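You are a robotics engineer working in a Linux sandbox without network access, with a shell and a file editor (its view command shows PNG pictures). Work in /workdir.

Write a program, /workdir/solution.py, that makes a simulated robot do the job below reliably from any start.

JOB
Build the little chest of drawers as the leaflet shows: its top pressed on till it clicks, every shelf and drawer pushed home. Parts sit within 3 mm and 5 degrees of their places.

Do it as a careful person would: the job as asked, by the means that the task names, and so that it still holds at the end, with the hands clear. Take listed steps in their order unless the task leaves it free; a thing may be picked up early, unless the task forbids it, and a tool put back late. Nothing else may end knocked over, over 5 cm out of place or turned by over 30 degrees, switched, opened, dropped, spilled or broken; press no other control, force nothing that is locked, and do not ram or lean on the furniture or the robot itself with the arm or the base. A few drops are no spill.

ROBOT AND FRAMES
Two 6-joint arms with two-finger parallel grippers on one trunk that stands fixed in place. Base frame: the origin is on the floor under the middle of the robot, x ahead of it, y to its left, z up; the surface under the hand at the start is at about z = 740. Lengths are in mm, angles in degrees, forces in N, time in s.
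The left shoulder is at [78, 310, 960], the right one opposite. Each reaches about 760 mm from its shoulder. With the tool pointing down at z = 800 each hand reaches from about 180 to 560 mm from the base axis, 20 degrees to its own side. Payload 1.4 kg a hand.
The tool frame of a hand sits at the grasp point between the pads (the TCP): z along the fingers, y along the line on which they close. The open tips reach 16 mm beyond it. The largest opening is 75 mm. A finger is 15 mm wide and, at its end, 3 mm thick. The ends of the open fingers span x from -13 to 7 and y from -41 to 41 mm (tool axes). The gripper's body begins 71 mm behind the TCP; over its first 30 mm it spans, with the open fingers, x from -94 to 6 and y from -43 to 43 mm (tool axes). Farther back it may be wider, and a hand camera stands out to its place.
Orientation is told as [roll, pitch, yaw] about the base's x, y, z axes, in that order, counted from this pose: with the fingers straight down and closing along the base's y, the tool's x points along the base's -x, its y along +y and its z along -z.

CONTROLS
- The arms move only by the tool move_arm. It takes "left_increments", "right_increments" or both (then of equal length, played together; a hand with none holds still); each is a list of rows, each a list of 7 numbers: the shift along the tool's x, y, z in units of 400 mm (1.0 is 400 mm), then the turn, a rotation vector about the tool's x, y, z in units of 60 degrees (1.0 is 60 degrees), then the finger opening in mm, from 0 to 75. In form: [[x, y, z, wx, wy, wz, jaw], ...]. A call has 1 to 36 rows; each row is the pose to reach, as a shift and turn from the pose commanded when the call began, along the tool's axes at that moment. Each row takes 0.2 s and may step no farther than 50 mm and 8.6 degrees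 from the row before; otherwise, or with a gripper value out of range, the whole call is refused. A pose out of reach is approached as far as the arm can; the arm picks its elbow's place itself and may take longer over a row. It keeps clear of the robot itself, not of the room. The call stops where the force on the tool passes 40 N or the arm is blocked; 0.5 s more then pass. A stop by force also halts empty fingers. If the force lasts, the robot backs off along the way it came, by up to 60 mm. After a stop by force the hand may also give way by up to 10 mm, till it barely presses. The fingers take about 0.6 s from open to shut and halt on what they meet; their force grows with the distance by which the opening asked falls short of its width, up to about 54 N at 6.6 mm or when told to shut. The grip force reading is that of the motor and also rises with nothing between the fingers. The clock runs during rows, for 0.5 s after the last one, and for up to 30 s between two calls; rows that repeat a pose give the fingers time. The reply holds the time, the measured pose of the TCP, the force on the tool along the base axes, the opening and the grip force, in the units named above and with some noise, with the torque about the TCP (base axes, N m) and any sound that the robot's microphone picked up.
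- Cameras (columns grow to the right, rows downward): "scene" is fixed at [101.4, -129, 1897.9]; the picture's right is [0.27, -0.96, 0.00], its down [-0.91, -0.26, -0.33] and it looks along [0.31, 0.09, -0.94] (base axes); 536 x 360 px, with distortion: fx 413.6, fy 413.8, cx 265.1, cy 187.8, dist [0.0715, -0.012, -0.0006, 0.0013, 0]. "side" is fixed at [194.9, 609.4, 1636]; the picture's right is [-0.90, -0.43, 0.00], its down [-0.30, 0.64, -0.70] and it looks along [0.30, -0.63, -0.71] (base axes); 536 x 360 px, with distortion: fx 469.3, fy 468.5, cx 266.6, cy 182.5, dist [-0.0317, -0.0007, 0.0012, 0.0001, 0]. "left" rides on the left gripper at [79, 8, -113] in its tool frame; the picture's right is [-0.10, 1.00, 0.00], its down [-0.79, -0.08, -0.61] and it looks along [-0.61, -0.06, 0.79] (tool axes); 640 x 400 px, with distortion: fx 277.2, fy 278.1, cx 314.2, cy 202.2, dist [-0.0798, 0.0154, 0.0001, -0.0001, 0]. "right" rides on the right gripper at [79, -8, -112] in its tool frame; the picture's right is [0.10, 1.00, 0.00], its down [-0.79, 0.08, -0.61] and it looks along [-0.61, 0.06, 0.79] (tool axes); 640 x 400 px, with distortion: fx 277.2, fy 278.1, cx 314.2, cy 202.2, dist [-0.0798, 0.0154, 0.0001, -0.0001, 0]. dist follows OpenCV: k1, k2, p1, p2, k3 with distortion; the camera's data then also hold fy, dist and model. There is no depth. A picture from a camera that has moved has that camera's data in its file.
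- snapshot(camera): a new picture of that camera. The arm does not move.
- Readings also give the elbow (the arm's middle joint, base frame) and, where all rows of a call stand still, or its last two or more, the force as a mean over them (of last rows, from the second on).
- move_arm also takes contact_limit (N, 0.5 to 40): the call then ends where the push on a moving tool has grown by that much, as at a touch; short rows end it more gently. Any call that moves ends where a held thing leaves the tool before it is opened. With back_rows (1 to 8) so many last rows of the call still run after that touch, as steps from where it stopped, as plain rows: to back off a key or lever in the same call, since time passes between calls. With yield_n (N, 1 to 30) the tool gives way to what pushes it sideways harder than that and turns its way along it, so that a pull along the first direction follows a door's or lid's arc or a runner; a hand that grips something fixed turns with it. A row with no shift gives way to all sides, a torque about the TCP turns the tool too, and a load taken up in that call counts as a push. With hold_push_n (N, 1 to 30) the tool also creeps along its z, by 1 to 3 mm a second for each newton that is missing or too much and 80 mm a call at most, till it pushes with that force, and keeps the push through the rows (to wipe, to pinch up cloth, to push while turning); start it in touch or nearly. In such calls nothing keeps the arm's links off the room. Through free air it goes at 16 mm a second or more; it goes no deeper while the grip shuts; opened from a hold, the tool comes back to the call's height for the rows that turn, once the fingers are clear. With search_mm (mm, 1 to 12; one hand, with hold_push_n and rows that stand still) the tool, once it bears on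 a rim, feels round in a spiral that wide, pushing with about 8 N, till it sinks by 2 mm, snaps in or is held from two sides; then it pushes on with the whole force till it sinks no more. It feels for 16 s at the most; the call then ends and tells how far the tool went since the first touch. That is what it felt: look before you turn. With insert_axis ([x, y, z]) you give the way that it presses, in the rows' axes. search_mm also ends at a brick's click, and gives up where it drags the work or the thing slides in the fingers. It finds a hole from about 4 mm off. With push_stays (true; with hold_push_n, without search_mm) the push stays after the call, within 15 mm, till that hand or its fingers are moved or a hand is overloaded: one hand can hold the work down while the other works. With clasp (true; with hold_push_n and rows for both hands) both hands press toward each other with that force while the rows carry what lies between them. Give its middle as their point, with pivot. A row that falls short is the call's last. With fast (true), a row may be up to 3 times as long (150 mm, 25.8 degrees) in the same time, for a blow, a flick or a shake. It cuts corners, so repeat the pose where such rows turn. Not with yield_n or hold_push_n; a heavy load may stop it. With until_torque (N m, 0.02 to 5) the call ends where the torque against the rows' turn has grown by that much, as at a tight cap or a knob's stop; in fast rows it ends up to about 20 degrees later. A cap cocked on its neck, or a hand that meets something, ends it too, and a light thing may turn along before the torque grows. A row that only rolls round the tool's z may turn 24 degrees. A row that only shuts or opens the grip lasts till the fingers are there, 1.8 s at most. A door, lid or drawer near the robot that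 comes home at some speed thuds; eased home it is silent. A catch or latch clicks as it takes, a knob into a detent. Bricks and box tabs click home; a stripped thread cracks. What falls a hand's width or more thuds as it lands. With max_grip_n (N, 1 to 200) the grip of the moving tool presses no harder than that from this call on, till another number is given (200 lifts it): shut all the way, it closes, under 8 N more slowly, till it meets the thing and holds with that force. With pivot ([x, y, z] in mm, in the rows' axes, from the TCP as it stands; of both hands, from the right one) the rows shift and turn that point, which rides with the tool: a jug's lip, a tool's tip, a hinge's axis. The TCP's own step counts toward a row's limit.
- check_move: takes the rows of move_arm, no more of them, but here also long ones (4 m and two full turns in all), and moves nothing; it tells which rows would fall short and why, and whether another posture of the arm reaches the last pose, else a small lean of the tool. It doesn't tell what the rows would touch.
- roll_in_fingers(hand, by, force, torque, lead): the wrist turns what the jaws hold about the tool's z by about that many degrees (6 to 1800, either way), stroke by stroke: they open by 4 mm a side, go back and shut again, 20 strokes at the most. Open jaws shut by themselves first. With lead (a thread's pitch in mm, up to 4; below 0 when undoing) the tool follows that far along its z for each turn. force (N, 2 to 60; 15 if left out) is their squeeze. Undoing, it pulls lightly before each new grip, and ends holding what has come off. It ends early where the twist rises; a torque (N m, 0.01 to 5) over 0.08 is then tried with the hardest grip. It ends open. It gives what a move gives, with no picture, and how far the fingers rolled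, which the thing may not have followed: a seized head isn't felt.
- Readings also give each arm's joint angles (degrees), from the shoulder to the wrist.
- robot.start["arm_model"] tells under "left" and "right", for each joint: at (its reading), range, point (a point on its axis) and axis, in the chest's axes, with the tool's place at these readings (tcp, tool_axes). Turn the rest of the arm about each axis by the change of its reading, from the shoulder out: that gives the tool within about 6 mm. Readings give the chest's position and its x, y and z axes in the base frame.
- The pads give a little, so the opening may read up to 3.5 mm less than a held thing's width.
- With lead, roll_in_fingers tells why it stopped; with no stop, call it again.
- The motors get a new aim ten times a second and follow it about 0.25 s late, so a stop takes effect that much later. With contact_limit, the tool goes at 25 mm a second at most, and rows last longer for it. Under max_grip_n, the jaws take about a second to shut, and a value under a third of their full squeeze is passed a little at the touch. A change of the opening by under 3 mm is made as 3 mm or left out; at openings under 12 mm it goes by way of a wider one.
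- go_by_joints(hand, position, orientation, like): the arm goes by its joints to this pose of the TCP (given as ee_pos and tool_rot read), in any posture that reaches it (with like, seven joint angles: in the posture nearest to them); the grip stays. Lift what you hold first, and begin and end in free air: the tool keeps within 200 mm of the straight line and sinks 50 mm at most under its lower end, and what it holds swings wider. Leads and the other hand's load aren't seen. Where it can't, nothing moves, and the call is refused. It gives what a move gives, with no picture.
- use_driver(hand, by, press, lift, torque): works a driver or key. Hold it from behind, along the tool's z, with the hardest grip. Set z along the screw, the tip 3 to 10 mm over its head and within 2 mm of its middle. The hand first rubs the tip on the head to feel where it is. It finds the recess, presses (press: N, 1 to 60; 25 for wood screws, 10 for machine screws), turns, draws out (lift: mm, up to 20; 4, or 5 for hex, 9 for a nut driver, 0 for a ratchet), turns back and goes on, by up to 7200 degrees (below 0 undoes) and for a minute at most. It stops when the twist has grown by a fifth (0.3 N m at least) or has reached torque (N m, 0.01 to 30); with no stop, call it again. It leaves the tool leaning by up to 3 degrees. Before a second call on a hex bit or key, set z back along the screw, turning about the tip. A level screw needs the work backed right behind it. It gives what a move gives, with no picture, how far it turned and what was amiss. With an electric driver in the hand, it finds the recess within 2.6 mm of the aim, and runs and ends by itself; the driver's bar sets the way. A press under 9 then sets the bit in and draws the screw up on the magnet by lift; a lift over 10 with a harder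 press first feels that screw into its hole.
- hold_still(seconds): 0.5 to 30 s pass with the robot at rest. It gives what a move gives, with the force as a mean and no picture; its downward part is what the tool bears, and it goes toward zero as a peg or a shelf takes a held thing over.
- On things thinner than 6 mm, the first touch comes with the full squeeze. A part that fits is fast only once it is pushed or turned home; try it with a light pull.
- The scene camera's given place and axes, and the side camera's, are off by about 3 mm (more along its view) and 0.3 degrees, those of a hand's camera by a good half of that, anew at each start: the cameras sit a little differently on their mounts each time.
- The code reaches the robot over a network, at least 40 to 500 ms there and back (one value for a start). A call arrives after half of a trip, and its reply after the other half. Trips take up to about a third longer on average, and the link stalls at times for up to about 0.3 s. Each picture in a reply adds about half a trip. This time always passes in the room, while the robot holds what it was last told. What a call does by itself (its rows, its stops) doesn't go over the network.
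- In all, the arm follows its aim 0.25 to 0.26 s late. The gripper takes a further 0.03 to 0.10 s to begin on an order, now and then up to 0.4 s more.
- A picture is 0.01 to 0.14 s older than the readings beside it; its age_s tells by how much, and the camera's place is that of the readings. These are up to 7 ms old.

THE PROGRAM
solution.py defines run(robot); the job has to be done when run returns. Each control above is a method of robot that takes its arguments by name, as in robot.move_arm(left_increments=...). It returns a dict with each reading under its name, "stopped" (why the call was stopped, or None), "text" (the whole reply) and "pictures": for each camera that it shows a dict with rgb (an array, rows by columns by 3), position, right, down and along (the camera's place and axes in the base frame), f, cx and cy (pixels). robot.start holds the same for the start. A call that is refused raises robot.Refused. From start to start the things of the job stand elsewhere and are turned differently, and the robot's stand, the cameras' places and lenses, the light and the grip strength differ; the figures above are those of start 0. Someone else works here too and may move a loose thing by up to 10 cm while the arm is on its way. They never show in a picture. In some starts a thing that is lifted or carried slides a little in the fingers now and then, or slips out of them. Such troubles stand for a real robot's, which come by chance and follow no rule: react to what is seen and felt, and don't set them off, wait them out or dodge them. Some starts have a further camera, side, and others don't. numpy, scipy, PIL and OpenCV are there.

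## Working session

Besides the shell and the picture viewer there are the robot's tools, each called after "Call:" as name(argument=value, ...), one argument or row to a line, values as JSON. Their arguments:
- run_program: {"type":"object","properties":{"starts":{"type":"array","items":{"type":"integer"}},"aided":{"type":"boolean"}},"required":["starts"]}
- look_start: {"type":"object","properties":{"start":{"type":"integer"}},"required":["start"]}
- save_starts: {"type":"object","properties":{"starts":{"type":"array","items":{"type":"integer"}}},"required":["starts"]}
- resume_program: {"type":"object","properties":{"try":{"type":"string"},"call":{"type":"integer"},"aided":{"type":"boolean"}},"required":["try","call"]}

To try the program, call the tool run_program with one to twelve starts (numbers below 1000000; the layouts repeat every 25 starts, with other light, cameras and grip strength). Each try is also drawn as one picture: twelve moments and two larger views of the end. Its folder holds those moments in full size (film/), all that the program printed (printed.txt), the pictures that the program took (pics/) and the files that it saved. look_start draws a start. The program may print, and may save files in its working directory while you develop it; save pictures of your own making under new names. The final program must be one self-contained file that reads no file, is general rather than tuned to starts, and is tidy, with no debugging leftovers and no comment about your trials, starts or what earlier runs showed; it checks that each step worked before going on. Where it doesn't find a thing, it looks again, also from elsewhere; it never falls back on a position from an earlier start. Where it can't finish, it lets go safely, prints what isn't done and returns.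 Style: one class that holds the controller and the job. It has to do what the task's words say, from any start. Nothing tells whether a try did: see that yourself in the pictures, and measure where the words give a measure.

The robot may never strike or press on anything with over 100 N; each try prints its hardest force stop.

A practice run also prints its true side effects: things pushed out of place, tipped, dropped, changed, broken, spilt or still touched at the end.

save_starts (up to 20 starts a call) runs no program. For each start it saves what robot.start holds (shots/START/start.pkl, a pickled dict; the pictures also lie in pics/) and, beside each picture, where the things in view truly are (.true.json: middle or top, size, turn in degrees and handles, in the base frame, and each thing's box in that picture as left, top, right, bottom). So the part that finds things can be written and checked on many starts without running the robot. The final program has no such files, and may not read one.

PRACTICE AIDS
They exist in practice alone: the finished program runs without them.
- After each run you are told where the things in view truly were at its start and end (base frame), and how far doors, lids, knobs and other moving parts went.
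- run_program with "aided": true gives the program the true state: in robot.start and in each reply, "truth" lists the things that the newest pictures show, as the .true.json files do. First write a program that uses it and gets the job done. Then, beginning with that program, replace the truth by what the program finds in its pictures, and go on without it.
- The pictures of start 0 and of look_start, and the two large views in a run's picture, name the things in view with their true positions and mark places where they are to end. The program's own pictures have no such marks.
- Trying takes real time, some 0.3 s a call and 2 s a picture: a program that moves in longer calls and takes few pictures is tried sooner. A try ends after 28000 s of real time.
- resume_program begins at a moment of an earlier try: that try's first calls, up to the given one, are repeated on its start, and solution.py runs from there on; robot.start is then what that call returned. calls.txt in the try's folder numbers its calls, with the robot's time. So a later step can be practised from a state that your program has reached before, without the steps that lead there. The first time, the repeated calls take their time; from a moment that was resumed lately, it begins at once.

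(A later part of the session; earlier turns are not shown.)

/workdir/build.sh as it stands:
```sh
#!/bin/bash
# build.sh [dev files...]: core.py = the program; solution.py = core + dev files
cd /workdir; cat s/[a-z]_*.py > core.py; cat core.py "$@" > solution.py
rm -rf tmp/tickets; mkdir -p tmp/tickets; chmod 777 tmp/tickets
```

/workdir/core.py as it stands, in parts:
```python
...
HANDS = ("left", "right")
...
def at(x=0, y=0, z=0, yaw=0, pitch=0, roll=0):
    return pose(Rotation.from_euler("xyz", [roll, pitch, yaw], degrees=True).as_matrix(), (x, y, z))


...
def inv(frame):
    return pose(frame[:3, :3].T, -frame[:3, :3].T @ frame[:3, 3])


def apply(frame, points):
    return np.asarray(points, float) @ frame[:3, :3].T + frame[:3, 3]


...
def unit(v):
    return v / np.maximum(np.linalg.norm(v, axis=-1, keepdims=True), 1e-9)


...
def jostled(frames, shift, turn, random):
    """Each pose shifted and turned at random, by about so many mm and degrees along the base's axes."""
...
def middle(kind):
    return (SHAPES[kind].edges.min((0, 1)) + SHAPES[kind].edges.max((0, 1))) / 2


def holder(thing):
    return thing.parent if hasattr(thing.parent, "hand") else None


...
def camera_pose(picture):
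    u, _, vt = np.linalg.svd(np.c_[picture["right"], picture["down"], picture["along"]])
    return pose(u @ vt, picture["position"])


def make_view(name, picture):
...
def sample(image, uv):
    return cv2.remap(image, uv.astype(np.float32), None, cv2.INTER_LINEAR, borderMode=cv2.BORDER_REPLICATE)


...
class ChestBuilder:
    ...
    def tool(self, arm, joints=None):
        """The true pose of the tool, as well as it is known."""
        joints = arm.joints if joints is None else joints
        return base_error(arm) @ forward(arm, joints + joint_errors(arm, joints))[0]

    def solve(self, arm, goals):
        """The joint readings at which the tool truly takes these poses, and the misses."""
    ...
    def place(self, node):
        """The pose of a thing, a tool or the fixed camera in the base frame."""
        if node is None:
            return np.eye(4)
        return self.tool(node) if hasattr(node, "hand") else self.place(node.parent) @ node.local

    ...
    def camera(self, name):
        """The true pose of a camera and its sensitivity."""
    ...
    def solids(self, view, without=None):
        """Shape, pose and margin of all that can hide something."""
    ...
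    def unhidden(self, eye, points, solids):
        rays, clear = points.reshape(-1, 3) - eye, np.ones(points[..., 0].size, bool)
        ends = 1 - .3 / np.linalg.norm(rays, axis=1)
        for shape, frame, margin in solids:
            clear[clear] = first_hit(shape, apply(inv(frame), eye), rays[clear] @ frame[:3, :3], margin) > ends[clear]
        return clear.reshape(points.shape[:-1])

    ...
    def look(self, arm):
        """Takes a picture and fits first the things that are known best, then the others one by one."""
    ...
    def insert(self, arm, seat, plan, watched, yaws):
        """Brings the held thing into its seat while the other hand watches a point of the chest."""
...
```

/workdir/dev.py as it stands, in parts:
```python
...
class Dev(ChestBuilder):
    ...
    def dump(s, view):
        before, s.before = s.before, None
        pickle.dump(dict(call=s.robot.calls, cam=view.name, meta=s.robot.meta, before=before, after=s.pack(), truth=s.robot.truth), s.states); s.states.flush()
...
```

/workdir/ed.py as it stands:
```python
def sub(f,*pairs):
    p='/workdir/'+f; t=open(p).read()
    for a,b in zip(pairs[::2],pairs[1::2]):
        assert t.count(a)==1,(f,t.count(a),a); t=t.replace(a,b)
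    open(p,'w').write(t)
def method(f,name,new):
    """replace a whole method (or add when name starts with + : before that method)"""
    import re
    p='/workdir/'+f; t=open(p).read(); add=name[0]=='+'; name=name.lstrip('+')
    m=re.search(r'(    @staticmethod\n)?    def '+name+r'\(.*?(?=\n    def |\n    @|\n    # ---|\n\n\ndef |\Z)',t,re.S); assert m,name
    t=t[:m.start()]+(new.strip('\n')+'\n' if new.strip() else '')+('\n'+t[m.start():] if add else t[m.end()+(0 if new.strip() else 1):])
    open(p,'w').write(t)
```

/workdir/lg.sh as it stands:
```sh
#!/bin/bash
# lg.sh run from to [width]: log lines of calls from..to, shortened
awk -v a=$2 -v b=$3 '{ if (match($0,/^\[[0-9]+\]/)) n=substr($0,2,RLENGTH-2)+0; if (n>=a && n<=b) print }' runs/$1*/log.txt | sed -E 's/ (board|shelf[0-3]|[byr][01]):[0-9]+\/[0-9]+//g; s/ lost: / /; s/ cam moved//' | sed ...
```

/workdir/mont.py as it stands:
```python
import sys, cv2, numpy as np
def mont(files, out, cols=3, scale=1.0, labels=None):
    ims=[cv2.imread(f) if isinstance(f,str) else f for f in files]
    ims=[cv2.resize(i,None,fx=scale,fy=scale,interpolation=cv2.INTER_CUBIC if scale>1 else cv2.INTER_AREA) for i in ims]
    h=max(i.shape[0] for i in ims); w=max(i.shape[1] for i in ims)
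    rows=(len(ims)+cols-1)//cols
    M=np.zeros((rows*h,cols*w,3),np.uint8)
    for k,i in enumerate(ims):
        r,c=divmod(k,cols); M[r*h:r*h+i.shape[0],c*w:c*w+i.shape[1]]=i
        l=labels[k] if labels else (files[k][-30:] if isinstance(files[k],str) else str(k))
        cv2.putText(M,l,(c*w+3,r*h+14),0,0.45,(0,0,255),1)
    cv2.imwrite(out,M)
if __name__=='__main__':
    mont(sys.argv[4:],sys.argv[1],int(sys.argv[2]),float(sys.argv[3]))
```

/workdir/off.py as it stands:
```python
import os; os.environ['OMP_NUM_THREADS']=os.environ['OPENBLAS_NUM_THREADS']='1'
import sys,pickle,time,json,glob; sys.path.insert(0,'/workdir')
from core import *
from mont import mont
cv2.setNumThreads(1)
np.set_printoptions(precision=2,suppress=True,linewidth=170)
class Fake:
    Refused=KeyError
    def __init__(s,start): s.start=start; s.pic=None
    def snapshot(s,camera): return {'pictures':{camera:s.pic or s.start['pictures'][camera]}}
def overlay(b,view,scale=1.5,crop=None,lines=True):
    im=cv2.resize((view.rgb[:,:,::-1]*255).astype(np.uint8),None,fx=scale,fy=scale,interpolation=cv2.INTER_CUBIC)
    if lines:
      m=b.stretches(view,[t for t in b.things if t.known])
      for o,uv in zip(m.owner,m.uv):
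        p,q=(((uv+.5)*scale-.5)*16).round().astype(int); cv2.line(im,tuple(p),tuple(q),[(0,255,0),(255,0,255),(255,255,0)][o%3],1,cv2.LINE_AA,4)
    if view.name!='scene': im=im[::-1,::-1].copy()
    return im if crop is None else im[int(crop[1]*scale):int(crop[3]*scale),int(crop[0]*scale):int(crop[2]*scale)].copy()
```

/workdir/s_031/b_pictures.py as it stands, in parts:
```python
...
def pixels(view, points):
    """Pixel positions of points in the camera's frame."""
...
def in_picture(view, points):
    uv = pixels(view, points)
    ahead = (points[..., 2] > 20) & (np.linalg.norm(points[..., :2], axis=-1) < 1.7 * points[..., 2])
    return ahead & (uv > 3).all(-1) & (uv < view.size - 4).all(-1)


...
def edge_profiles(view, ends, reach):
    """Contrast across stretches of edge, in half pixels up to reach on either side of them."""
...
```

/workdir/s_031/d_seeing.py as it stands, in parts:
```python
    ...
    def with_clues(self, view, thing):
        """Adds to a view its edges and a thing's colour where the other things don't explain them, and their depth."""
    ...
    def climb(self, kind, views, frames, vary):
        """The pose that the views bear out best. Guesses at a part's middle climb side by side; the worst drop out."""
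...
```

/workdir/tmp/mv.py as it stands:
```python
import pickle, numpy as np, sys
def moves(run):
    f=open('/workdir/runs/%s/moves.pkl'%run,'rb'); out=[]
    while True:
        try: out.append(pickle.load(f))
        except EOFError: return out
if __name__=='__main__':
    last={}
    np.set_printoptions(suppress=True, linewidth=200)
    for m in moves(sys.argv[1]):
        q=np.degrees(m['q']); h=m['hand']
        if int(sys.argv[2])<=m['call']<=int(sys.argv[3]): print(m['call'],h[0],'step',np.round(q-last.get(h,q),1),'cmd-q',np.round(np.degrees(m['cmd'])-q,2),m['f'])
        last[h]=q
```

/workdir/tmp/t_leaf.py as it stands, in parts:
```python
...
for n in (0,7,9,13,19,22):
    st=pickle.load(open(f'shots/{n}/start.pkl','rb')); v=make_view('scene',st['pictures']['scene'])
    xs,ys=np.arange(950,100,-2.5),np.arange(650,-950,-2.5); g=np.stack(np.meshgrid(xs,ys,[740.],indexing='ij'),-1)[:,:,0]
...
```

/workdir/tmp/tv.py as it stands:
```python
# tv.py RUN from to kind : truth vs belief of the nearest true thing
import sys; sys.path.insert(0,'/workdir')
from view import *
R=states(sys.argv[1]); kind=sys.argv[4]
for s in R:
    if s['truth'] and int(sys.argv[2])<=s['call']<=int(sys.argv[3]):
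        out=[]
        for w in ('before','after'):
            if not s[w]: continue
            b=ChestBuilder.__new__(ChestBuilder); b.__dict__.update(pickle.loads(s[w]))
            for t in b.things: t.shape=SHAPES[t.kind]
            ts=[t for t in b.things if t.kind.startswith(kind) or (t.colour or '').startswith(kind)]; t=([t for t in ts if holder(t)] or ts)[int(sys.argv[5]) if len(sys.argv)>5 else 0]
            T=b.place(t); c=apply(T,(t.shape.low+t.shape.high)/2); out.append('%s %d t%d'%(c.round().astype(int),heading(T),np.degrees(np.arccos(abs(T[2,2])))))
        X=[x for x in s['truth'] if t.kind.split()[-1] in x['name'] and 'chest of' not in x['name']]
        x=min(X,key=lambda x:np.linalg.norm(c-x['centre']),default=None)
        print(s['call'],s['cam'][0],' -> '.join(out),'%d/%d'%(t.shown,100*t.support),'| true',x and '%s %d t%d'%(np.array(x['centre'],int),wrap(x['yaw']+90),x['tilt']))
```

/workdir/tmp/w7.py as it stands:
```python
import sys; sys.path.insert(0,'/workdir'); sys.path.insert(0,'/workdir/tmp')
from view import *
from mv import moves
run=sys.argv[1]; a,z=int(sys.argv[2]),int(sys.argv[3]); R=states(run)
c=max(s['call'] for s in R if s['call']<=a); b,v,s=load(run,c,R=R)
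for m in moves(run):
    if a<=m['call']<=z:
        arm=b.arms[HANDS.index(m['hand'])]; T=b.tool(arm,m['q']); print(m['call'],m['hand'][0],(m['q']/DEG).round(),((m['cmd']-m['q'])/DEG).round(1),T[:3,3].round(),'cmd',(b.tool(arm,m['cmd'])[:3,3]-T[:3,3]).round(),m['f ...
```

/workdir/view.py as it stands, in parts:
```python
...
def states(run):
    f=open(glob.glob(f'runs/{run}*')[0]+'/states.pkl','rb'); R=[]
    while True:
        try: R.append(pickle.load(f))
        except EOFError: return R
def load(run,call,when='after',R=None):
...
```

View /workdir/tmp/a.png

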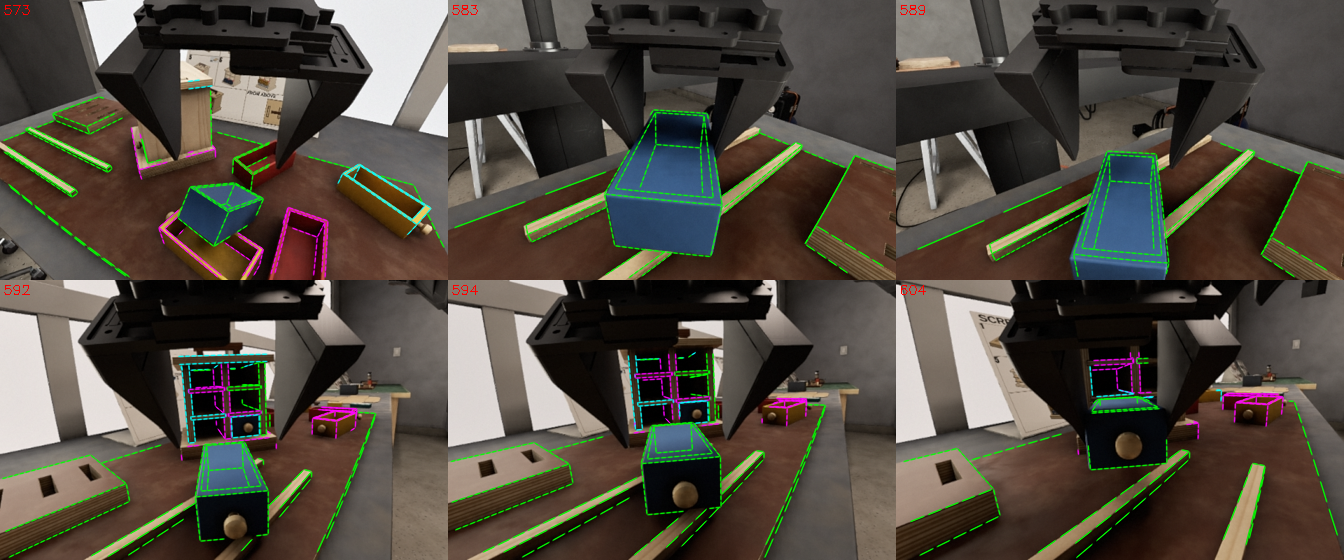

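```bash
cd /workdir && sed -n '/^def edge_profiles/,/^def best_shift/p' s/b_pictures.py; cat > tmp/rim.py <<'E'
import sys; sys.path.insert(0,'/workdir')
from view import *
def ring(corners):
    pts=np.vstack([np.linspace(a,b,n,endpoint=False) for a,b,n in zip(corners,np.roll(corners,-1,0),(8,4,8,4))])
    return np.stack([pts,np.roll(pts,-1,0)],1)
TOP=ring(np.array([(-50.3,-22.5,38),(53.2,-22.5,38),(53.2,22.5,38),(-50.3,22.5,38.)]))
SIDE=ring(np.array([(-50.3,26,3.5),(53.2,26,3.5),(53.2,26,34.5),(-50.3,26,34.5)]))
def score(b,v,d,R,normal):
    cam,fr=b.camera(v.name)[0],b.place(d); P=apply(fr,R); L=apply(inv(cam),P)
    c=P.mean((0,1)); dist=np.linalg.norm(cam[:3,3]-c); face=unit(cam[:3,3]-c)@(fr[:3,:3]@normal)
    if face<.15: return None
    ok=(in_picture(v,L)&b.unhidden(cam[:3,3],P,b.solids(v,d))).all(1)
    if ok.sum()<12: return None
    con=edge_profiles(v,pixels(v,L[ok]),1).max(1)
    return dist,face,np.mean(con/(con+.05)),np.median(con)
out=[]
for run in sys.argv[1:]:
    R=states(run)
    for s in R[::1]:
        if s['cam']=='scene': continue
        st=pickle.loads(s['after'])
        ks=[k for k,d in enumerate(st['drawers']) if d.known and d.shown>40 and d.support>.3 and d.parent is not st['plinth'] and not d.guided]
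        if not ks or (s['call']%3 and '2139' not in run): continue
        b,v,_=load(run,s['call'],R=R)
        for k in ks:
            d=b.drawers[k]
            for name,Rg,n in (('top',TOP,(0,0,1)),('side',SIDE,(0,1,0)),('side',SIDE*(1,-1,1),(0,-1,0))):
                r=score(b,v,d,Rg,np.array(n))
                if r: out.append((run,s['call'],k,name,*r,d.support))
pickle.dump(out,open('tmp/rim.pkl','wb'))
E
time python tmp/rim.py 033_start2139 031_start2100 031_start2104 031_start2107 031_start2112 031_start2122 031_start2124
python - <<'E'
import pickle,numpy as np
o=pickle.load(open('/workdir/tmp/rim.pkl','rb'))
bad=lambda x:'2139' in x[0] and x[2]==1 and 570<x[1]<630
print([(x[1],round(x[4]),round(x[5],2),round(x[6],2)) for x in o if bad(x) and x[3]=='top'])
for name in ('top','side'):
  for col in range(3):
    for lo,hi in ((0,200),(200,300),(300,450)):
      for f0,f1 in ((.15,.45),(.45,1)):
        v=[x[6] for x in o if x[3]==name and not bad(x) and x[2]//2==col and lo<x[4]<hi and f0<x[5]<f1]
        if len(v)>3: print(name,col,hi,f1,len(v),np.percentile(v,[0,5,50,95,100]).round(2))
E
```

```text
def edge_profiles(view, ends, reach):
    """Contrast across stretches of edge, in half pixels up to reach on either side of them."""
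    normal = unit(ends[:, 1] - ends[:, 0]) @ [[0, 1], [-1, 0]]
    offsets = np.arange(-2 * reach - 4, 2 * reach + 5) / 2
    spots = ends[:, :1] + np.linspace(0, 1, 5)[:, None] * (ends[:, 1:] - ends[:, :1])
    grid = spots[:, :, None] + offsets[:, None] * normal[:, None, None]
    values = sample(view.channels, grid.reshape(len(ends), -1, 2)).reshape(len(ends), 5, -1, 3).mean(1)
    slope = np.linalg.norm(gaussian_filter1d(values, 1.4, axis=1, order=1), axis=2) * 2
    return (slope / (gaussian_filter1d(values[..., 0], 12, axis=1) + .15))[:, 4:-4]


def nearest_peaks(contrast, reach):
    """Offset and trust of the best edge near the middle of each profile."""
    inner = contrast[:, 1:-1]
    offsets = np.arange(inner.shape[1]) / 2 - reach + .5
    peaks = np.where((inner > contrast[:, :-2]) & (inner >= contrast[:, 2:]), inner, 0)
    best = (peaks * np.exp(-.5 * (offsets / (.6 * reach)) ** 2)).argmax(1)
    rows = np.arange(len(best))
    before, height, after = (contrast[rows, best + k] for k in range(3))
    fine = np.clip(.25 * (before - after) / np.minimum(before - 2 * height + after, -1e-6), -.5, .5)
    return offsets[best] + fine, peaks[rows, best] ** 2 / (height ** 2 + .05 ** 2)


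def best_shift(contrast, effect, spread, blur, random):
[(573, 256, np.float64(0.27), np.float32(0.57)), (575, 188, np.float64(0.59), np.float32(0.2)), (577, 162, np.float64(0.54), np.float32(0.18)), (583, 133, np.float64(0.47), np.float32(0.24)), (589, 157, np.float64(0.66), np.float32(0.17)), (592, 198, np.float64(0.4), np.float32(0.33)), (594, 184, np.float64(0.27), np.float32(0.4)), (602, 342, np.float64(0.38), np.float32(0.71)), (605, 345, np.float64(0.43), np.float32(0.69)), (609, 346, np.float64(0.43), np.float32(0.68))]
top 0 200 0.45 15 [0.69 0.7  0.74 0.84 0.85]
top 0 200 1 24 [0.68 0.72 0.81 0.86 0.86]
top 0 300 0.45 35 [0.77 0.79 0.85 0.88 0.89]
top 0 300 1 32 [0.8  0.81 0.82 0.84 0.86]
top 0 450 0.45 23 [0.8  0.8  0.86 0.89 0.91]
top 0 450 1 27 [0.8  0.8  0.85 0.87 0.88]
top 1 200 0.45 19 [0.67 0.67 0.76 0.84 0.88]
top 1 200 1 27 [0.76 0.76 0.81 0.84 0.87]
top 1 300 0.45 35 [0.73 0.79 0.86 0.88 0.89]
top 1 300 1 18 [0.64 0.76 0.85 0.87 0.88]
top 1 450 0.45 69 [0.76 0.79 0.85 0.89 0.9 ]
top 1 450 1 30 [0.75 0.81 0.85 0.87 0.88]
top 2 200 0.45 9 [0.7  0.71 0.75 0.84 0.84]
top 2 200 1 39 [0.73 0.78 0.83 0.86 0.86]
top 2 300 0.45 34 [0.74 0.75 0.86 0.9  0.9 ]
top 2 300 1 27 [0.81 0.81 0.84 0.87 0.87]
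top 2 450 0.45 50 [0.78 0.8  0.84 0.87 0.87]
top 2 450 1 18 [0.81 0.83 0.84 0.86 0.86]
side 0 200 1 7 [0.09 0.12 0.22 0.31 0.32]
side 0 300 0.45 23 [0.51 0.6  0.67 0.76 0.78]
side 0 300 1 27 [0.3  0.35 0.45 0.58 0.61]
side 0 450 0.45 6 [0.64 0.65 0.72 0.78 0.78]
side 0 450 1 25 [0.41 0.44 0.61 0.73 0.74]
side 1 200 1 10 [0.16 0.16 0.31 0.37 0.38]
side 1 300 0.45 18 [0.33 0.35 0.58 0.71 0.75]
side 1 300 1 41 [0.17 0.29 0.43 0.57 0.64]
side 1 450 0.45 50 [0.55 0.56 0.66 0.76 0.79]
side 1 450 1 55 [0.39 0.42 0.56 0.64 0.69]
side 2 200 0.45 5 [0.52 0.52 0.56 0.67 0.69]
side 2 300 0.45 11 [0.52 0.55 0.66 0.71 0.72]
side 2 300 1 34 [0.37 0.44 0.52 0.6  0.61]
side 2 450 0.45 24 [0.62 0.63 0.68 0.73 0.74]
side 2 450 1 55 [0.44 0.47 0.59 0.68 0.7 ]
real	0m18.542s
user	0m15.848s
sys	0m1.537s
```

```bash
cd /workdir && ./lg.sh 033_start2138 395 424 170 | grep -v "route\|support" | head -40; PYTHONPATH=$PYTHONPATH:. python tmp/w7.py 033_start2138 412 420
```

```text
[396] look l  1.0 0.05 plint:47/66 top:7/70 right:31/71 divid:39/51 left:6/71 0.2s
[397] look r  0.2 0.03 plint:14/87 top:108/57 right:51/57 divid:6/76 left:2/57 0.1s
[397]   offset shelf2 [-56.4, -0.0, -0.5]
[399] look l  2.3 0.25 plint:45/46 top:33/56 right:39/75 divid:49/46 left:77/58 back:2/7 0.1s
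[400] settle l 1 err [0.2, 0.7, 1.3] [-0.1, 0.0, -0.3]
[401]   touch -39.6 [-37.1, -1.6, 9.0] seen -56.4
[402] look r  0.3 0.07 plint:12/88 top:107/57 right:51/55 divid:6/61 left:2/58 0.1s
[402]   touch -39.8 [-37.3, -1.8, 9.1] seen -39.2
[403]   touch -19.6 [-16.9, -0.6, 10.2] seen -39.2
[404] look r  0.1 0.02 plint:10/83 top:107/56 right:51/55 divid:6/66 left:2/56 0.1s
[404]   touch -19.7 [-17.0, -0.7, 10.2] seen -19.6
[405]   touch -1.3 [0.2, 1.1, 6.9] seen -19.6
[406] look r  0.2 0.03 plint:10/86 top:107/60 right:50/54 divid:6/67 left:2/56 0.1s
[406]   touch -1.2 [0.4, 1.2, 7.0] seen -1.3
[407]   touch 3.7 [3.7, 0.8, 0.6] seen -1.3
[408] look r  0.0 0.02 plint:9/72 top:108/60 right:51/53 divid:6/68 left:2/51 0.1s
[408]   touch 2.7 [2.7, 1.1, 0.6] seen 3.7
[410] look l  2.2 0.15 plint:52/46 top:32/55 right:36/72 divid:47/40 left:87/60 back:6/3 0.2s
[411] look r  0.0 0.03 plint:16/77 top:108/59 right:51/52 divid:14/45 left:11/79 0.1s
[411] PUSHED shelf2 14 [2.2, 0.0, -0.0] chest moved 1.1 0.5
[411] CHECKPOINT s11 real 698 wait 568 cpu 62
[411] STEP slide a wood shelf in
[411] grip l shelf3 w 60 1 [-55.0, 0.0, 13.0] [0.4, 0.0, -0.9] at [377.9, 196.7, 758.0] 0.22 up [-0.0, 0.0, 1.0]
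[414] look l  0.3 0.16 plint:25/50 top:62/53 right:5/39 divid:51/58 left:23/69 back:7/94 0.1s
[415] settle l 1 err [2.5, -0.0, 1.8] [0.1, -0.3, 0.0]
[416] look l  0.3 0.16 plint:22/55 top:25/39 divid:53/58 left:31/77 back:5/93 0.1s
[417] STOPPED left stopped in row 7 (left hand): the force on the tool passed its limit at 40 N (the readings are from after the stop); the commanded pose is now the meas
[417] TEXT ['stopped in row 7 (left hand): the force on the tool passed its limit at 40 N (the readings are from after the stop); the commanded pose is now the measured o
[417] TROUBLE slide a wood shelf in the left arm was stopped
[420] grip l shelf3 w 60 1 [-55.0, 0.0, 13.0] [0.4, 0.0, -0.9] at [377.9, 196.6, 757.9] 0.22 up [-0.0, 0.0, 1.0]
[422] look l  0.1 0.05 plint:25/57 top:54/49 right:4/62 divid:52/62 left:23/75 back:6/98 0.1s
[423] settle l 1 err [-0.8, 1.3, -1.1] [0.1, 0.4, -0.0]
[424] look l  0.8 0.09 plint:19/58 top:19/27 divid:53/58 left:30/75 back:5/90 0.1s
412 r [-51. -14. 108.  80.  88. -28.] [-0.5 -0.6 -0.1  0.   0.8 -0.5] [ 171. -459. 1014.] cmd [-4. -2.  2.] [2.0, -0.1, -1.0] room 40 wrist 40 body 59
413 l [ 24.   1. 141.  14. 101.  20.] [-0.1 -0.4 -0.   1.   0.8  0.6] [323. 197. 832.] cmd [-2.  3.  1.] [0.4, -1.2, -0.6] room 40 wrist 40 body 23
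415 l [ 24.   7. 143.   7. 101.  20.] [ 0.2 -0.1  0.3 -0.4  0.1  0.3] [325. 196. 804.] cmd [-0. -1. -0.] [-1.0, 0.4, -3.9] room 23 wrist 40 body 20
417 l [ 25.  14. 146.  -3. 101.  20.] [-0.   0.2  0.2 -0.4  0.   0.2] [324. 195. 772.] cmd [-0.  0. -1.] [-0.2, 0.5, -0.2] room 3 wrist 40 body 19
418 l [ 24.   2. 141.  14. 101.  19.] [ 0.1 -0.6 -0.8  0.7 -0.1  0.2] [324. 196. 832.] cmd [ 3. -3.  5.] [-1.5, -0.8, -3.2] room 40 wrist 40 body 24
```

```bash
cd /workdir && grep -n "DROP" runs/033_start2128*/log.txt | head -3; ./lg.sh 033_start2128 50 140 150 | grep -v "route\|support\|settle\|search" | head -60
```

```text
85:[73] DROP right [556.1, 169.6, 826.0] [0.0, -0.0, 1.0]
[51] look l  0.7 0.07 plint:106/79 top:144/79 right:34/63 divid:1/87 left:27/46 back:30/45 0.1s
[51] CHECKPOINT s2 real 146 wait 57 cpu 26
[51] STEP set the plinth
[51] grip r plint w 53 1 [0.0, -33.0, 27.0] [0.2, 0.0, -1.0] at [529.9, -102.3, 748.9] -0.02 up [0.0, -0.0, 1.0]
[54] look r  1.0 0.10 plint:164/84 right:7/77 0.6s
[56] look r  0.3 0.12 plint:184/85 0.1s
[58] jaw r 0 53.40 50.40
[62] jaw r 58 58.30 0.10
[64] look r  0.7 0.06 plint:173/84 0.2s
[64] CHECKPOINT s3 real 164 wait 72 cpu 28
[64] STEP stand the right side
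[64] grip l right w 12 1 [-46.0, 0.0, 70.0] [0.8, 0.0, -0.6] at [549.3, 198.0, 770.6] 0.09 up [-0.0, -0.0, 1.0]
[67] look l  0.8 0.09 plint:81/77 top:16/83 right:119/57 divid:68/63 left:138/56 back:50/51 0.1s
[69] look l  0.8 0.12 plint:70/77 top:14/86 right:130/65 divid:78/59 left:133/54 back:53/48 0.1s
[71] jaw l 0 11.60 50.40
[73] DROP right [556.1, 169.6, 826.0] [0.0, -0.0, 1.0]
[74] jaw l 25.60 25.50 0.20
[75] jaw l 0 11.60 50.50
[75] TROUBLE stand the right side not dropped
[77] look l  0.9 0.24 plint:31/85 right:73/64 0.2s
[79] SLID? right 69.4 10.0 1s
[79] look r  1.1 0.15 plint:73/62 top:108/81 right:65/11 divid:25/33 left:12/50 back:10/75 1.9s
[80] TROUBLE stand the right side something holds the left arm up
[80] HANDOVER l right
[83] TEXT ['right hand out of reach, approached as far as the arm can: row 22 (row 22: the arm would meet the other arm; short by 4.0 mm and 1.0 degre
[85] look r  0.9 0.15 plint:75/84 top:14/50 right:53/17 divid:50/37 left:27/37 back:10/60 0.2s
[85] grip r right w 12 0.40 [44.0, 0.0, 118.0] [0.0, 0.0, -1.0] at [338.3, 31.2, 861.3] -25.20 up [0.1, 0.5, 0.8]
[87] look r  0.5 0.17 plint:65/77 top:48/66 right:73/46 divid:89/51 left:52/60 back:18/47 0.2s
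[89] look r  0.6 0.15 plint:62/75 top:42/56 right:107/9 divid:94/54 left:60/56 back:18/56 0.2s
[90] TEXT ['right hand out of reach, approached as far as the arm can: row 1 (row 1: the arm would meet the other arm; short by 3.0 mm and 0.0 degrees
[90] TROUBLE stand the right side the right arm was stopped
[94] look l  1.0 0.19 plint:40/70 right:74/46 0.2s
[96] SLID? right 129.0 100.3 1s
[96] look r  0.7 0.23 plint:70/60 top:108/79 right:67/7 divid:25/29 left:13/51 back:10/69 1.3s
[97] TROUBLE stand the right side something holds the left arm up
[97] HANDOVER l right
[101] SLID? right 130.1 88.9 1s
[101] look r  1.3 0.19 plint:41/81 top:101/77 right:72/15 divid:3/46 left:1/55 back:2/48 1.3s
[101] grip r right w 12 0.40 [46.8, -0.0, 67.8] [-0.7, 0.0, -0.7] at [368.7, 12.6, 845.9] -74.23 up [0.1, 0.4, 0.9]
[103] look r  0.9 0.19 top:89/81 right:62/38 divid:116/60 left:38/60 back:13/68 0.2s
[105] look r  0.6 0.21 top:94/83 right:61/42 divid:123/62 left:39/63 back:14/72 0.1s
[107] jaw r 0 11.00 50.70
[108] jaw l 42 41.50 0.00
[110] look l  0.4 0.14 plint:21/82 right:102/49 0.2s
[110] handed 4s
[110] HANDOVER r right
[114] SLID? right 131.7 96.1 1s
[114] look l  0.5 0.21 plint:45/49 top:15/73 right:91/15 divid:75/57 left:59/47 back:24/45 1.4s
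[114] grip l right w 12 1 [-46.0, 0.0, 70.0] [0.7, 0.0, -0.7] at [350.1, 14.6, 881.0] -65.30 up [0.3, 0.2, 0.9]
[116] look l  0.9 0.19 plint:29/86 right:72/48 0.1s
[118] look l  0.4 0.15 plint:27/88 right:103/49 0.1s
[120] jaw l 0 0.00 36.80
[121] jaw l 32 31.90 0.10
[121] TROUBLE stand the right side the fingers missed the right side
[121] HANDOVER r right
[125] look l  0.6 0.13 plint:34/71 top:37/75 right:45/35 divid:64/67 left:91/53 back:28/48 0.2s
[125] grip l right w 12 1 [-46.0, 0.0, 70.0] [0.8, 0.0, -0.6] at [392.2, -2.0, 854.8] -112.61 up [0.1, 0.9, 0.5]
[128] look l  1.5 0.16 plint:5/51 top:62/79 right:96/49 0.3s
[130] look l  0.4 0.25 plint:6/52 top:26/86 right:110/52 0.2s
[132] jaw l 0 0.00 36.30
```

```bash
cd /workdir && python view.py 033_start2128 2 0.9 77 79 85 96; PYTHONPATH=$PYTHONPATH:. python tmp/tv.py 033_start2128 76 97 right 2>&1 | tail -8
```

```text
77 l [482 -91 933] -44 t4 -> [481 -91 931] -44 t5 73/64 | true [477 -96 878] -45 t4
79 r [481 -91 931] -44 t5 -> [481 -91 931] -44 t5 65/11 | true [477 -96 878] -45 t4
85 r [327   0 914] -25 t32 -> [327   0 914] -25 t32 53/17 | true [338  21 868] -23 t33
87 r [327   0 914] -25 t32 -> [325   0 913] -25 t32 73/45 | true [338  21 868] -23 t33
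89 r [325   0 913] -25 t32 -> [325   0 913] -25 t32 107/9 | true [338  21 868] -23 t33
94 l [475 -98 932] -43 t5 -> [475 -98 931] -42 t5 74/46 | true [455 -86 872] -43 t22
96 r [475 -98 931] -42 t5 -> [475 -98 931] -42 t5 67/6 | true [456 -86 872] -43 t22
```

View /workdir/tmp/a.png

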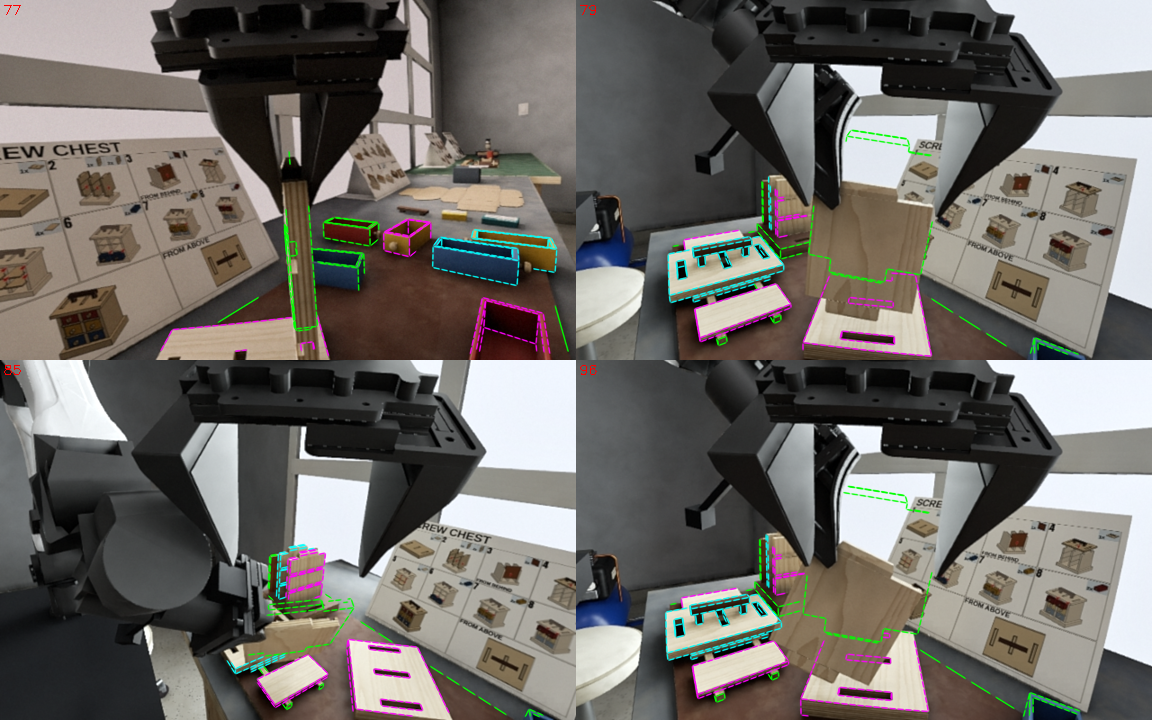

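```bash
cd /workdir && cat tmp/tv.py; sed -n '/^def evidence/,$p' s/b_pictures.py; grep -c "SLID" runs/0{26,27,29,30,31,33}*/log.txt | awk -F: '{s+=$2} END {print s}'; grep "SLID" runs/0{26,27,29,30,31,33}*/log.txt | grep "right\|left\|divid\|back" | awk '$4>12' | sed 's/runs\///; s/\/log.txt//' | head -50
```

```text
# tv.py RUN from to kind : truth vs belief of the nearest true thing
import sys; sys.path.insert(0,'/workdir')
from view import *
R=states(sys.argv[1]); kind=sys.argv[4]
for s in R:
    if s['truth'] and int(sys.argv[2])<=s['call']<=int(sys.argv[3]):
        out=[]
        for w in ('before','after'):
            if not s[w]: continue
            b=ChestBuilder.__new__(ChestBuilder); b.__dict__.update(pickle.loads(s[w]))
            for t in b.things: t.shape=SHAPES[t.kind]
            ts=[t for t in b.things if t.kind.startswith(kind) or (t.colour or '').startswith(kind)]; t=([t for t in ts if holder(t)] or ts)[int(sys.argv[5]) if len(sys.argv)>5 else 0]
            T=b.place(t); c=apply(T,(t.shape.low+t.shape.high)/2); out.append('%s %d t%d'%(c.round().astype(int),heading(T),np.degrees(np.arccos(abs(T[2,2])))))
        X=[x for x in s['truth'] if t.kind.split()[-1] in x['name'] and 'chest of' not in x['name']]
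        x=min(X,key=lambda x:np.linalg.norm(c-x['centre']),default=None)
        print(s['call'],s['cam'][0],' -> '.join(out),'%d/%d'%(t.shown,100*t.support),'| true',x and '%s %d t%d'%(np.array(x['centre'],int),wrap(x['yaw']+90),x['tilt']))
def evidence(kind, frames, view, blur):
    """How well the unexplained edges and colours of a view bear out each of these poses of a part's middle."""
    tensor = cv2.GaussianBlur(view.clues[..., :2], None, blur) * max(blur / 1.3, 1)
    tensor /= np.maximum(np.linalg.norm(tensor, axis=2, keepdims=True), 1)
    local = (inv(view.camera) @ frames).astype(np.float32)
    turns, places = local[:, :3, :3].transpose(0, 2, 1), local[:, None, :3, 3]
    line = ((places @ local[:, :3, :3])[:, 0] @ SIGHT_LINES.T).argmin(1)
    points, ways, areas = (column[line] for column in aspects(kind))
    points = points @ turns + places
    uv = pixels(view, points)
    values = sample(np.dstack([tensor, view.clues[..., 2:]]), uv)
    values *= (in_picture(view, points) & (points[..., 2] < values[..., 3] + 5))[..., None]
    right, down = np.moveaxis(pixels(view, points[:, :80] + ways @ turns) - uv[:, :80], -1, 0)
    length = np.hypot(right, down) + 1e-6
    edges = (values[:, :80, 0] * (right ** 2 - down ** 2) - 2 * values[:, :80, 1] * right * down) / length
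    areas = areas * (view.focal[0] / np.linalg.norm(places[:, 0], axis=1)) ** 2
    return (edges - .3 * length * (values[:, :80, 3] > 0)).sum(1) + values[:, 80:, 2].mean(1) * areas / 30


131
027_start2018:[140] SLID? left 30.7 1.9 1s
029_start2068:[141] SLID? left 53.6 18.6 1s
030_start2070:[119] SLID? divid 34.7 13.2 1s
030_start2070:[122] SLID? divid 29.1 8.1 1s
033_start2128:[79] SLID? right 69.4 10.0 1s
033_start2128:[96] SLID? right 129.0 100.3 1s
033_start2128:[101] SLID? right 130.1 88.9 1s
033_start2128:[114] SLID? right 131.7 96.1 1s
033_start2128:[137] SLID? right 147.4 97.0 1s
033_start2135:[104] SLID? divid 50.1 1.0 1s
033_start2135:[124] SLID? divid 48.7 23.3 1s
033_start2135:[138] SLID? divid 57.3 22.6 1s
033_start2135:[141] SLID? divid 56.4 22.2 1s
033_start2135:[145] SLID? divid 55.3 25.2 1s
033_start2135:[149] SLID? divid 56.7 21.6 1s
033_start2135:[153] SLID? divid 56.9 22.8 1s
033_start2135:[157] SLID? divid 56.3 22.6 1s
033_start2135:[160] SLID? divid 61.2 26.8 1s
033_start2135:[164] SLID? divid 61.2 26.6 1s
033_start2135:[168] SLID? divid 60.7 26.3 1s
033_start2135:[172] SLID? divid 61.3 26.4 1s
033_start2135:[176] SLID? divid 61.1 26.2 1s
033_start2135:[180] SLID? divid 61.8 26.3 1s
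033_start2135:[183] SLID? divid 73.0 35.6 1s
033_start2135:[187] SLID? divid 74.4 36.2 1s
033_start2135:[191] SLID? divid 41.1 18.7 1s
033_start2135:[195] SLID? divid 49.9 14.0 1s
033_start2135:[199] SLID? divid 40.5 18.4 1s
033_start2135:[203] SLID? divid 44.6 19.8 1s
033_start2135:[206] SLID? divid 26.6 18.3 1s
033_start2135:[210] SLID? divid 86.2 44.2 1s
033_start2135:[214] SLID? divid 85.5 43.5 1s
033_start2135:[218] SLID? divid 86.0 44.2 1s
033_start2135:[222] SLID? divid 86.5 44.2 1s
033_start2135:[226] SLID? divid 86.2 44.6 1s
033_start2135:[229] SLID? divid 91.5 47.9 1s
033_start2135:[233] SLID? divid 92.0 47.3 1s
033_start2135:[237] SLID? divid 92.0 47.1 1s
033_start2135:[241] SLID? divid 92.9 46.9 1s
033_start2135:[245] SLID? divid 89.4 46.3 1s
033_start2135:[249] SLID? divid 90.8 47.5 1s
033_start2135:[252] SLID? divid 101.7 55.9 1s
033_start2135:[256] SLID? divid 102.3 58.5 1s
033_start2135:[272] SLID? divid 14.4 7.4 1s
```

```bash
cd /workdir && cat > tmp/sl.py <<'E'
import sys,time; sys.path.insert(0,'/workdir')
from view import *
import core
CASES=[('027_start2018',140),('029_start2068',141),('030_start2070',119),('033_start2128',79),('033_start2128',96),('033_start2128',101),('033_start2128',114),('033_start2135',104),('033_start2135',124)]
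def truth(s,t,c):
    X=[x for x in s['truth'] if t.kind.split()[-1] in x['name'] and 'chest of' not in x['name']]
    return min(X,key=lambda x:np.linalg.norm(c-x['centre']))
for run,call in CASES:
    R=states(run); out=[]
    for seed in range(4):
        b,v,s=load(run,call,'before',R); b.random=np.random.default_rng(seed)
        arm=b.arms[HANDS.index(s['cam'])]; t=[t for t in b.things if holder(t)][0]
        b.snapshot=lambda n:v; found=[]
        orig=b.slid_pose
        def spy(th,vw):
            r=orig(th,vw); found.append(r); return r
        b.slid_pose=spy
        b.look(arm); mid=(t.shape.low+t.shape.high)/2
        c=apply(b.place(t),mid); x=truth(s,t,c)
        out.append('%s->%.0f(%d/%d)'%('%.0f'%np.linalg.norm(apply(found[0],mid)-x['centre']) if found else '-',np.linalg.norm(c-x['centre']),t.shown,100*t.support))
    print(run,call,t.kind,out)
E
./build.sh; python tmp/sl.py
```

```text
027_start2018 140 left side ['4->3(107/57)', '4->3(107/57)', '4->3(107/57)', '4->3(107/57)']
029_start2068 141 left side ['10->10(110/57)', '10->10(110/57)', '10->10(110/57)', '10->10(110/57)']
030_start2070 119 divider ['27->7(37/39)', '27->8(37/39)', '26->7(37/39)', '26->7(37/39)']
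033_start2128 79 right side ['156->53(65/11)', '102->53(65/11)', '141->53(65/11)', '120->53(66/12)']
033_start2128 96 right side ['137->64(67/6)', '7->7(76/66)', '160->64(67/6)', '130->64(67/6)']
033_start2128 101 right side ['152->65(72/15)', '150->65(72/15)', '152->65(72/15)', '152->65(72/15)']
033_start2128 114 right side ['162->79(91/15)', '162->79(91/15)', '162->79(91/15)', '161->79(91/15)']
033_start2135 104 divider ['5->4(124/69)', '5->4(124/69)', '5->4(124/69)', '5->4(124/69)']
033_start2135 124 divider ['45->33(156/5)', '45->33(156/5)', '45->33(156/5)', '45->33(156/5)']
```

```bash
cd /workdir && cat > tmp/e50.py <<'E'
from ed import *
method('s/d_seeing.py','slid_pose','''
    def slid_pose(self, thing, view):
        """Where a view shows a held thing that may have slid and swung downward between the pads."""
        pads, centre = self.tool(thing.parent) @ at(z=8), at(*middle(thing.kind))
        start = self.place(thing) @ centre

        def possible(frames):
            gripped = np.linalg.solve(frames @ inv(centre), pads[:, 3])[:, :3]
            beyond = np.maximum(thing.shape.low - gripped, gripped - thing.shape.high).max(1)
            rises = (frames[:, :3, 3] - start[:3, 3]) @ np.c_[start[:3, 2], (0, 0, 1)]
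            slides = np.linalg.norm(gripped - apply(centre @ inv(start), pads[:3, 3]), axis=1)
            return (slides < 80) & (beyond < 20) & (rises.min(1) < 15)

        def vary(frames, size):
            moved = pads @ jostled(inv(pads) @ frames, (1.2 * size, 0, 1.2 * size), (0, size, 0), self.random)
            return np.where(possible(moved)[:, None, None], moved, frames)

        frames = pads @ jostled(np.array([np.eye(4)] * 15000), (30, 0, 30), (0, 35, 0), self.random) @ inv(pads) @ start
        return self.climb(thing.kind, [self.with_clues(view, thing)], frames[np.argsort(~possible(frames))[:4000]], vary)
''')
E
PYTHONPATH=$PYTHONPATH:. python tmp/e50.py; ./build.sh; time python tmp/sl.py
```

```text
027_start2018 140 left side ['4->3(107/57)', '4->3(107/57)', '4->3(107/57)', '4->3(107/57)']
029_start2068 141 left side ['10->10(110/57)', '10->10(110/57)', '10->10(110/57)', '10->10(110/57)']
030_start2070 119 divider ['26->7(37/39)', '27->8(37/39)', '27->7(37/39)', '27->7(37/39)']
033_start2128 79 right side ['9->8(76/67)', '9->8(76/67)', '9->8(76/67)', '8->8(76/67)']
033_start2128 96 right side ['7->7(76/66)', '7->7(76/66)', '8->7(76/66)', '7->7(76/66)']
033_start2128 101 right side ['8->7(68/74)', '8->7(68/73)', '8->7(68/73)', '8->7(68/74)']
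033_start2128 114 right side ['160->79(91/15)', '138->79(91/15)', '129->79(91/15)', '150->79(91/15)']
033_start2135 104 divider ['5->4(124/69)', '5->4(124/69)', '5->4(124/69)', '5->4(124/69)']
033_start2135 124 divider ['2->3(148/63)', '2->3(148/63)', '2->3(148/63)', '2->3(148/63)']
real	1m40.515s
user	1m39.912s
sys	0m0.508s
```

```bash
cd /workdir && ls shots | head -30 | tr '\n' ' '; cat > tmp/plan.py <<'E'
import sys; sys.path.insert(0,'/workdir')
from off import *
from PIL import Image
ims=[]
for n in sys.argv[1:]:
    st=pickle.load(open(f'shots/{n}/start.pkl','rb')); v=make_view('scene',st['pictures']['scene']); cam=camera_pose(st['pictures']['scene'])
    xs,ys=np.arange(900,50,-2.),np.arange(600,-900,-2.)
    g=np.stack(np.meshgrid(xs,ys,[740.],indexing='ij'),-1)[:,:,0]
    im=(np.clip(sample(v.rgb,pixels(v,apply(inv(cam),g))),0,1)*255).astype(np.uint8).copy()
    for x in (200,300,400,500,600,700): cv2.line(im,(0,(900-x)//2),(30,(900-x)//2),(255,0,0),1); cv2.putText(im,str(x),(32,(900-x)//2+4),0,.4,(255,0,0))
    ims.append(im)
mont(ims,'tmp/a.png',2,labels=sys.argv[1:])
E
ls shots | wc -l; python tmp/plan.py 0 7 18 3
```

```text
0 1 10 11 12 13 14 15 16 17 18 19 2 20 21 22 23 24 3 4 5 6 7 8 9 25
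```

View /workdir/tmp/a.png

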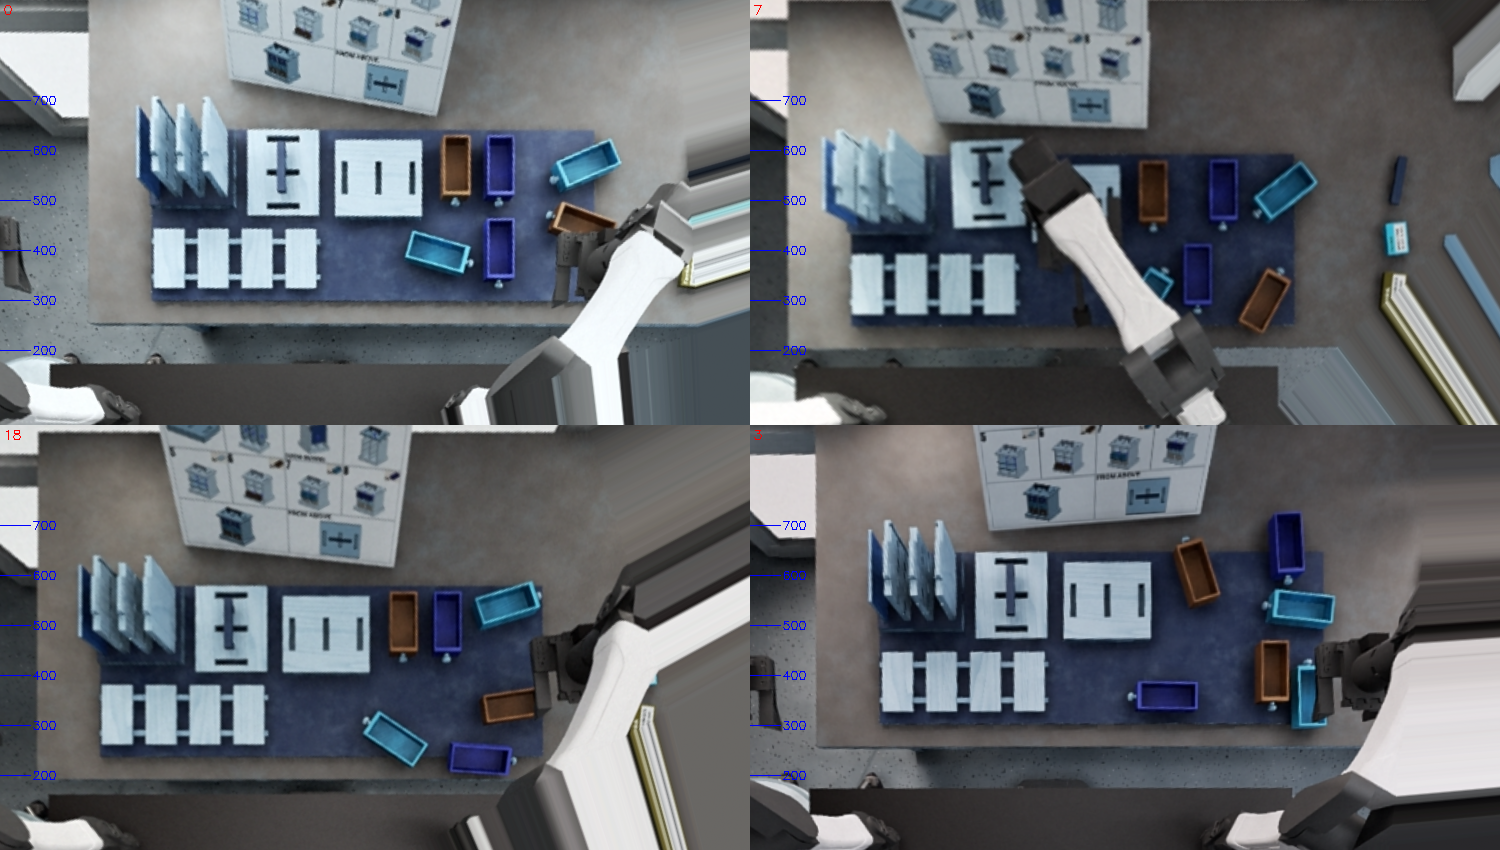

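```bash
cd /workdir && cat tmp/t_plan3.py
```

```text
import sys; sys.path.insert(0,'/workdir'); sys.path.insert(0,'/workdir/tmp')
from t_plan2 import *
def prep(n):
    b=world(n); b.mishaps=0
    for t in b.things: t.fallen=False; t.guided=False
    for a in b.arms: a.focus=np.zeros(3); a.in_step=True; a.width=0
    def follow(arm,path,tremor=None,push=None):
        arm.joints=np.array(path[-1]); arm.command=arm.joints.copy(); arm.gap=arm.jaw if not arm.load else arm.gap
    b.follow=follow
    b.look=lambda arm: None
    def set_jaw(arm,jaw,rows=4):
        arm.jaw=float(jaw); arm.gap=b._w if jaw==0 else jaw
    b.set_jaw=set_jaw
    g0=b.grasp
    def grasp(arm,thing,grip):
        b._w=grip.width-1
        k=[i for i,g in enumerate(FITTING_GRIPS.get(thing.kind,(0,PLINTH_GRIPS))[1]) if g is grip]
        k='F%d'%k[0] if k else [i for i,g in enumerate(all_grips(thing.kind)) if g is grip][0]
        b.log.append('%s%s%s%s'%(arm.hand[0],thing.kind[0],k,'H' if holder(thing) else ''))
        g0(arm,thing,grip)
    b.grasp=grasp
    r0=b.route
    def route(arm,goal,points):
        t=time.process_time(); r=r0(arm,goal,points); b.rt.append((time.process_time()-t,len(r))); return r
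    b.route=route
    b.log=[]; b.rt=[]
    b.heard=''
    def press(arm,f): b.heard='snap'
    b.press=press
    b.look_both=lambda arm,thing: 1.
    def verify(arm,thing,seat,tol): b.put(thing,b.plinth,seat,.4,.3)
    b.verify=verify
    t0=b.try_entry
    def try_entry(arm,seat,plan,sc):
        t0(arm,seat,plan,sc); b.settle(arm,b.chest()@seat@plan.goal@inv(arm.load.local),1,1); return True
    b.try_entry=try_entry
    for t in b.things: t.support=1
    return b
if __name__=='__main__':
  for n in map(int,sys.argv[1:]):
    b=prep(n); t0=time.time()
    b.put(b.top,None,b.board.local@at(80,177,0,-90),1,1)
    for a in b.arms: b.park(a)
    for name,step,*args in list(b.steps())[1:]:
        try: step(*args)
        except RuntimeError as e:
            b.log.append('!!%s: %s'%(name,e))
            break
        b.log.append('|')
    C=b.plinth.local
    print(n,'b',b.board.local[:2,3].astype(int),'site',(inv(b.board.local)@C)[:2,3].astype(int),round(heading(C)),''.join(b.log),'routes %d max %.1fs'%(len(b.rt),max(b.rt)[0]),'%.0fs'%(time.time()-t0),flush=True)
```

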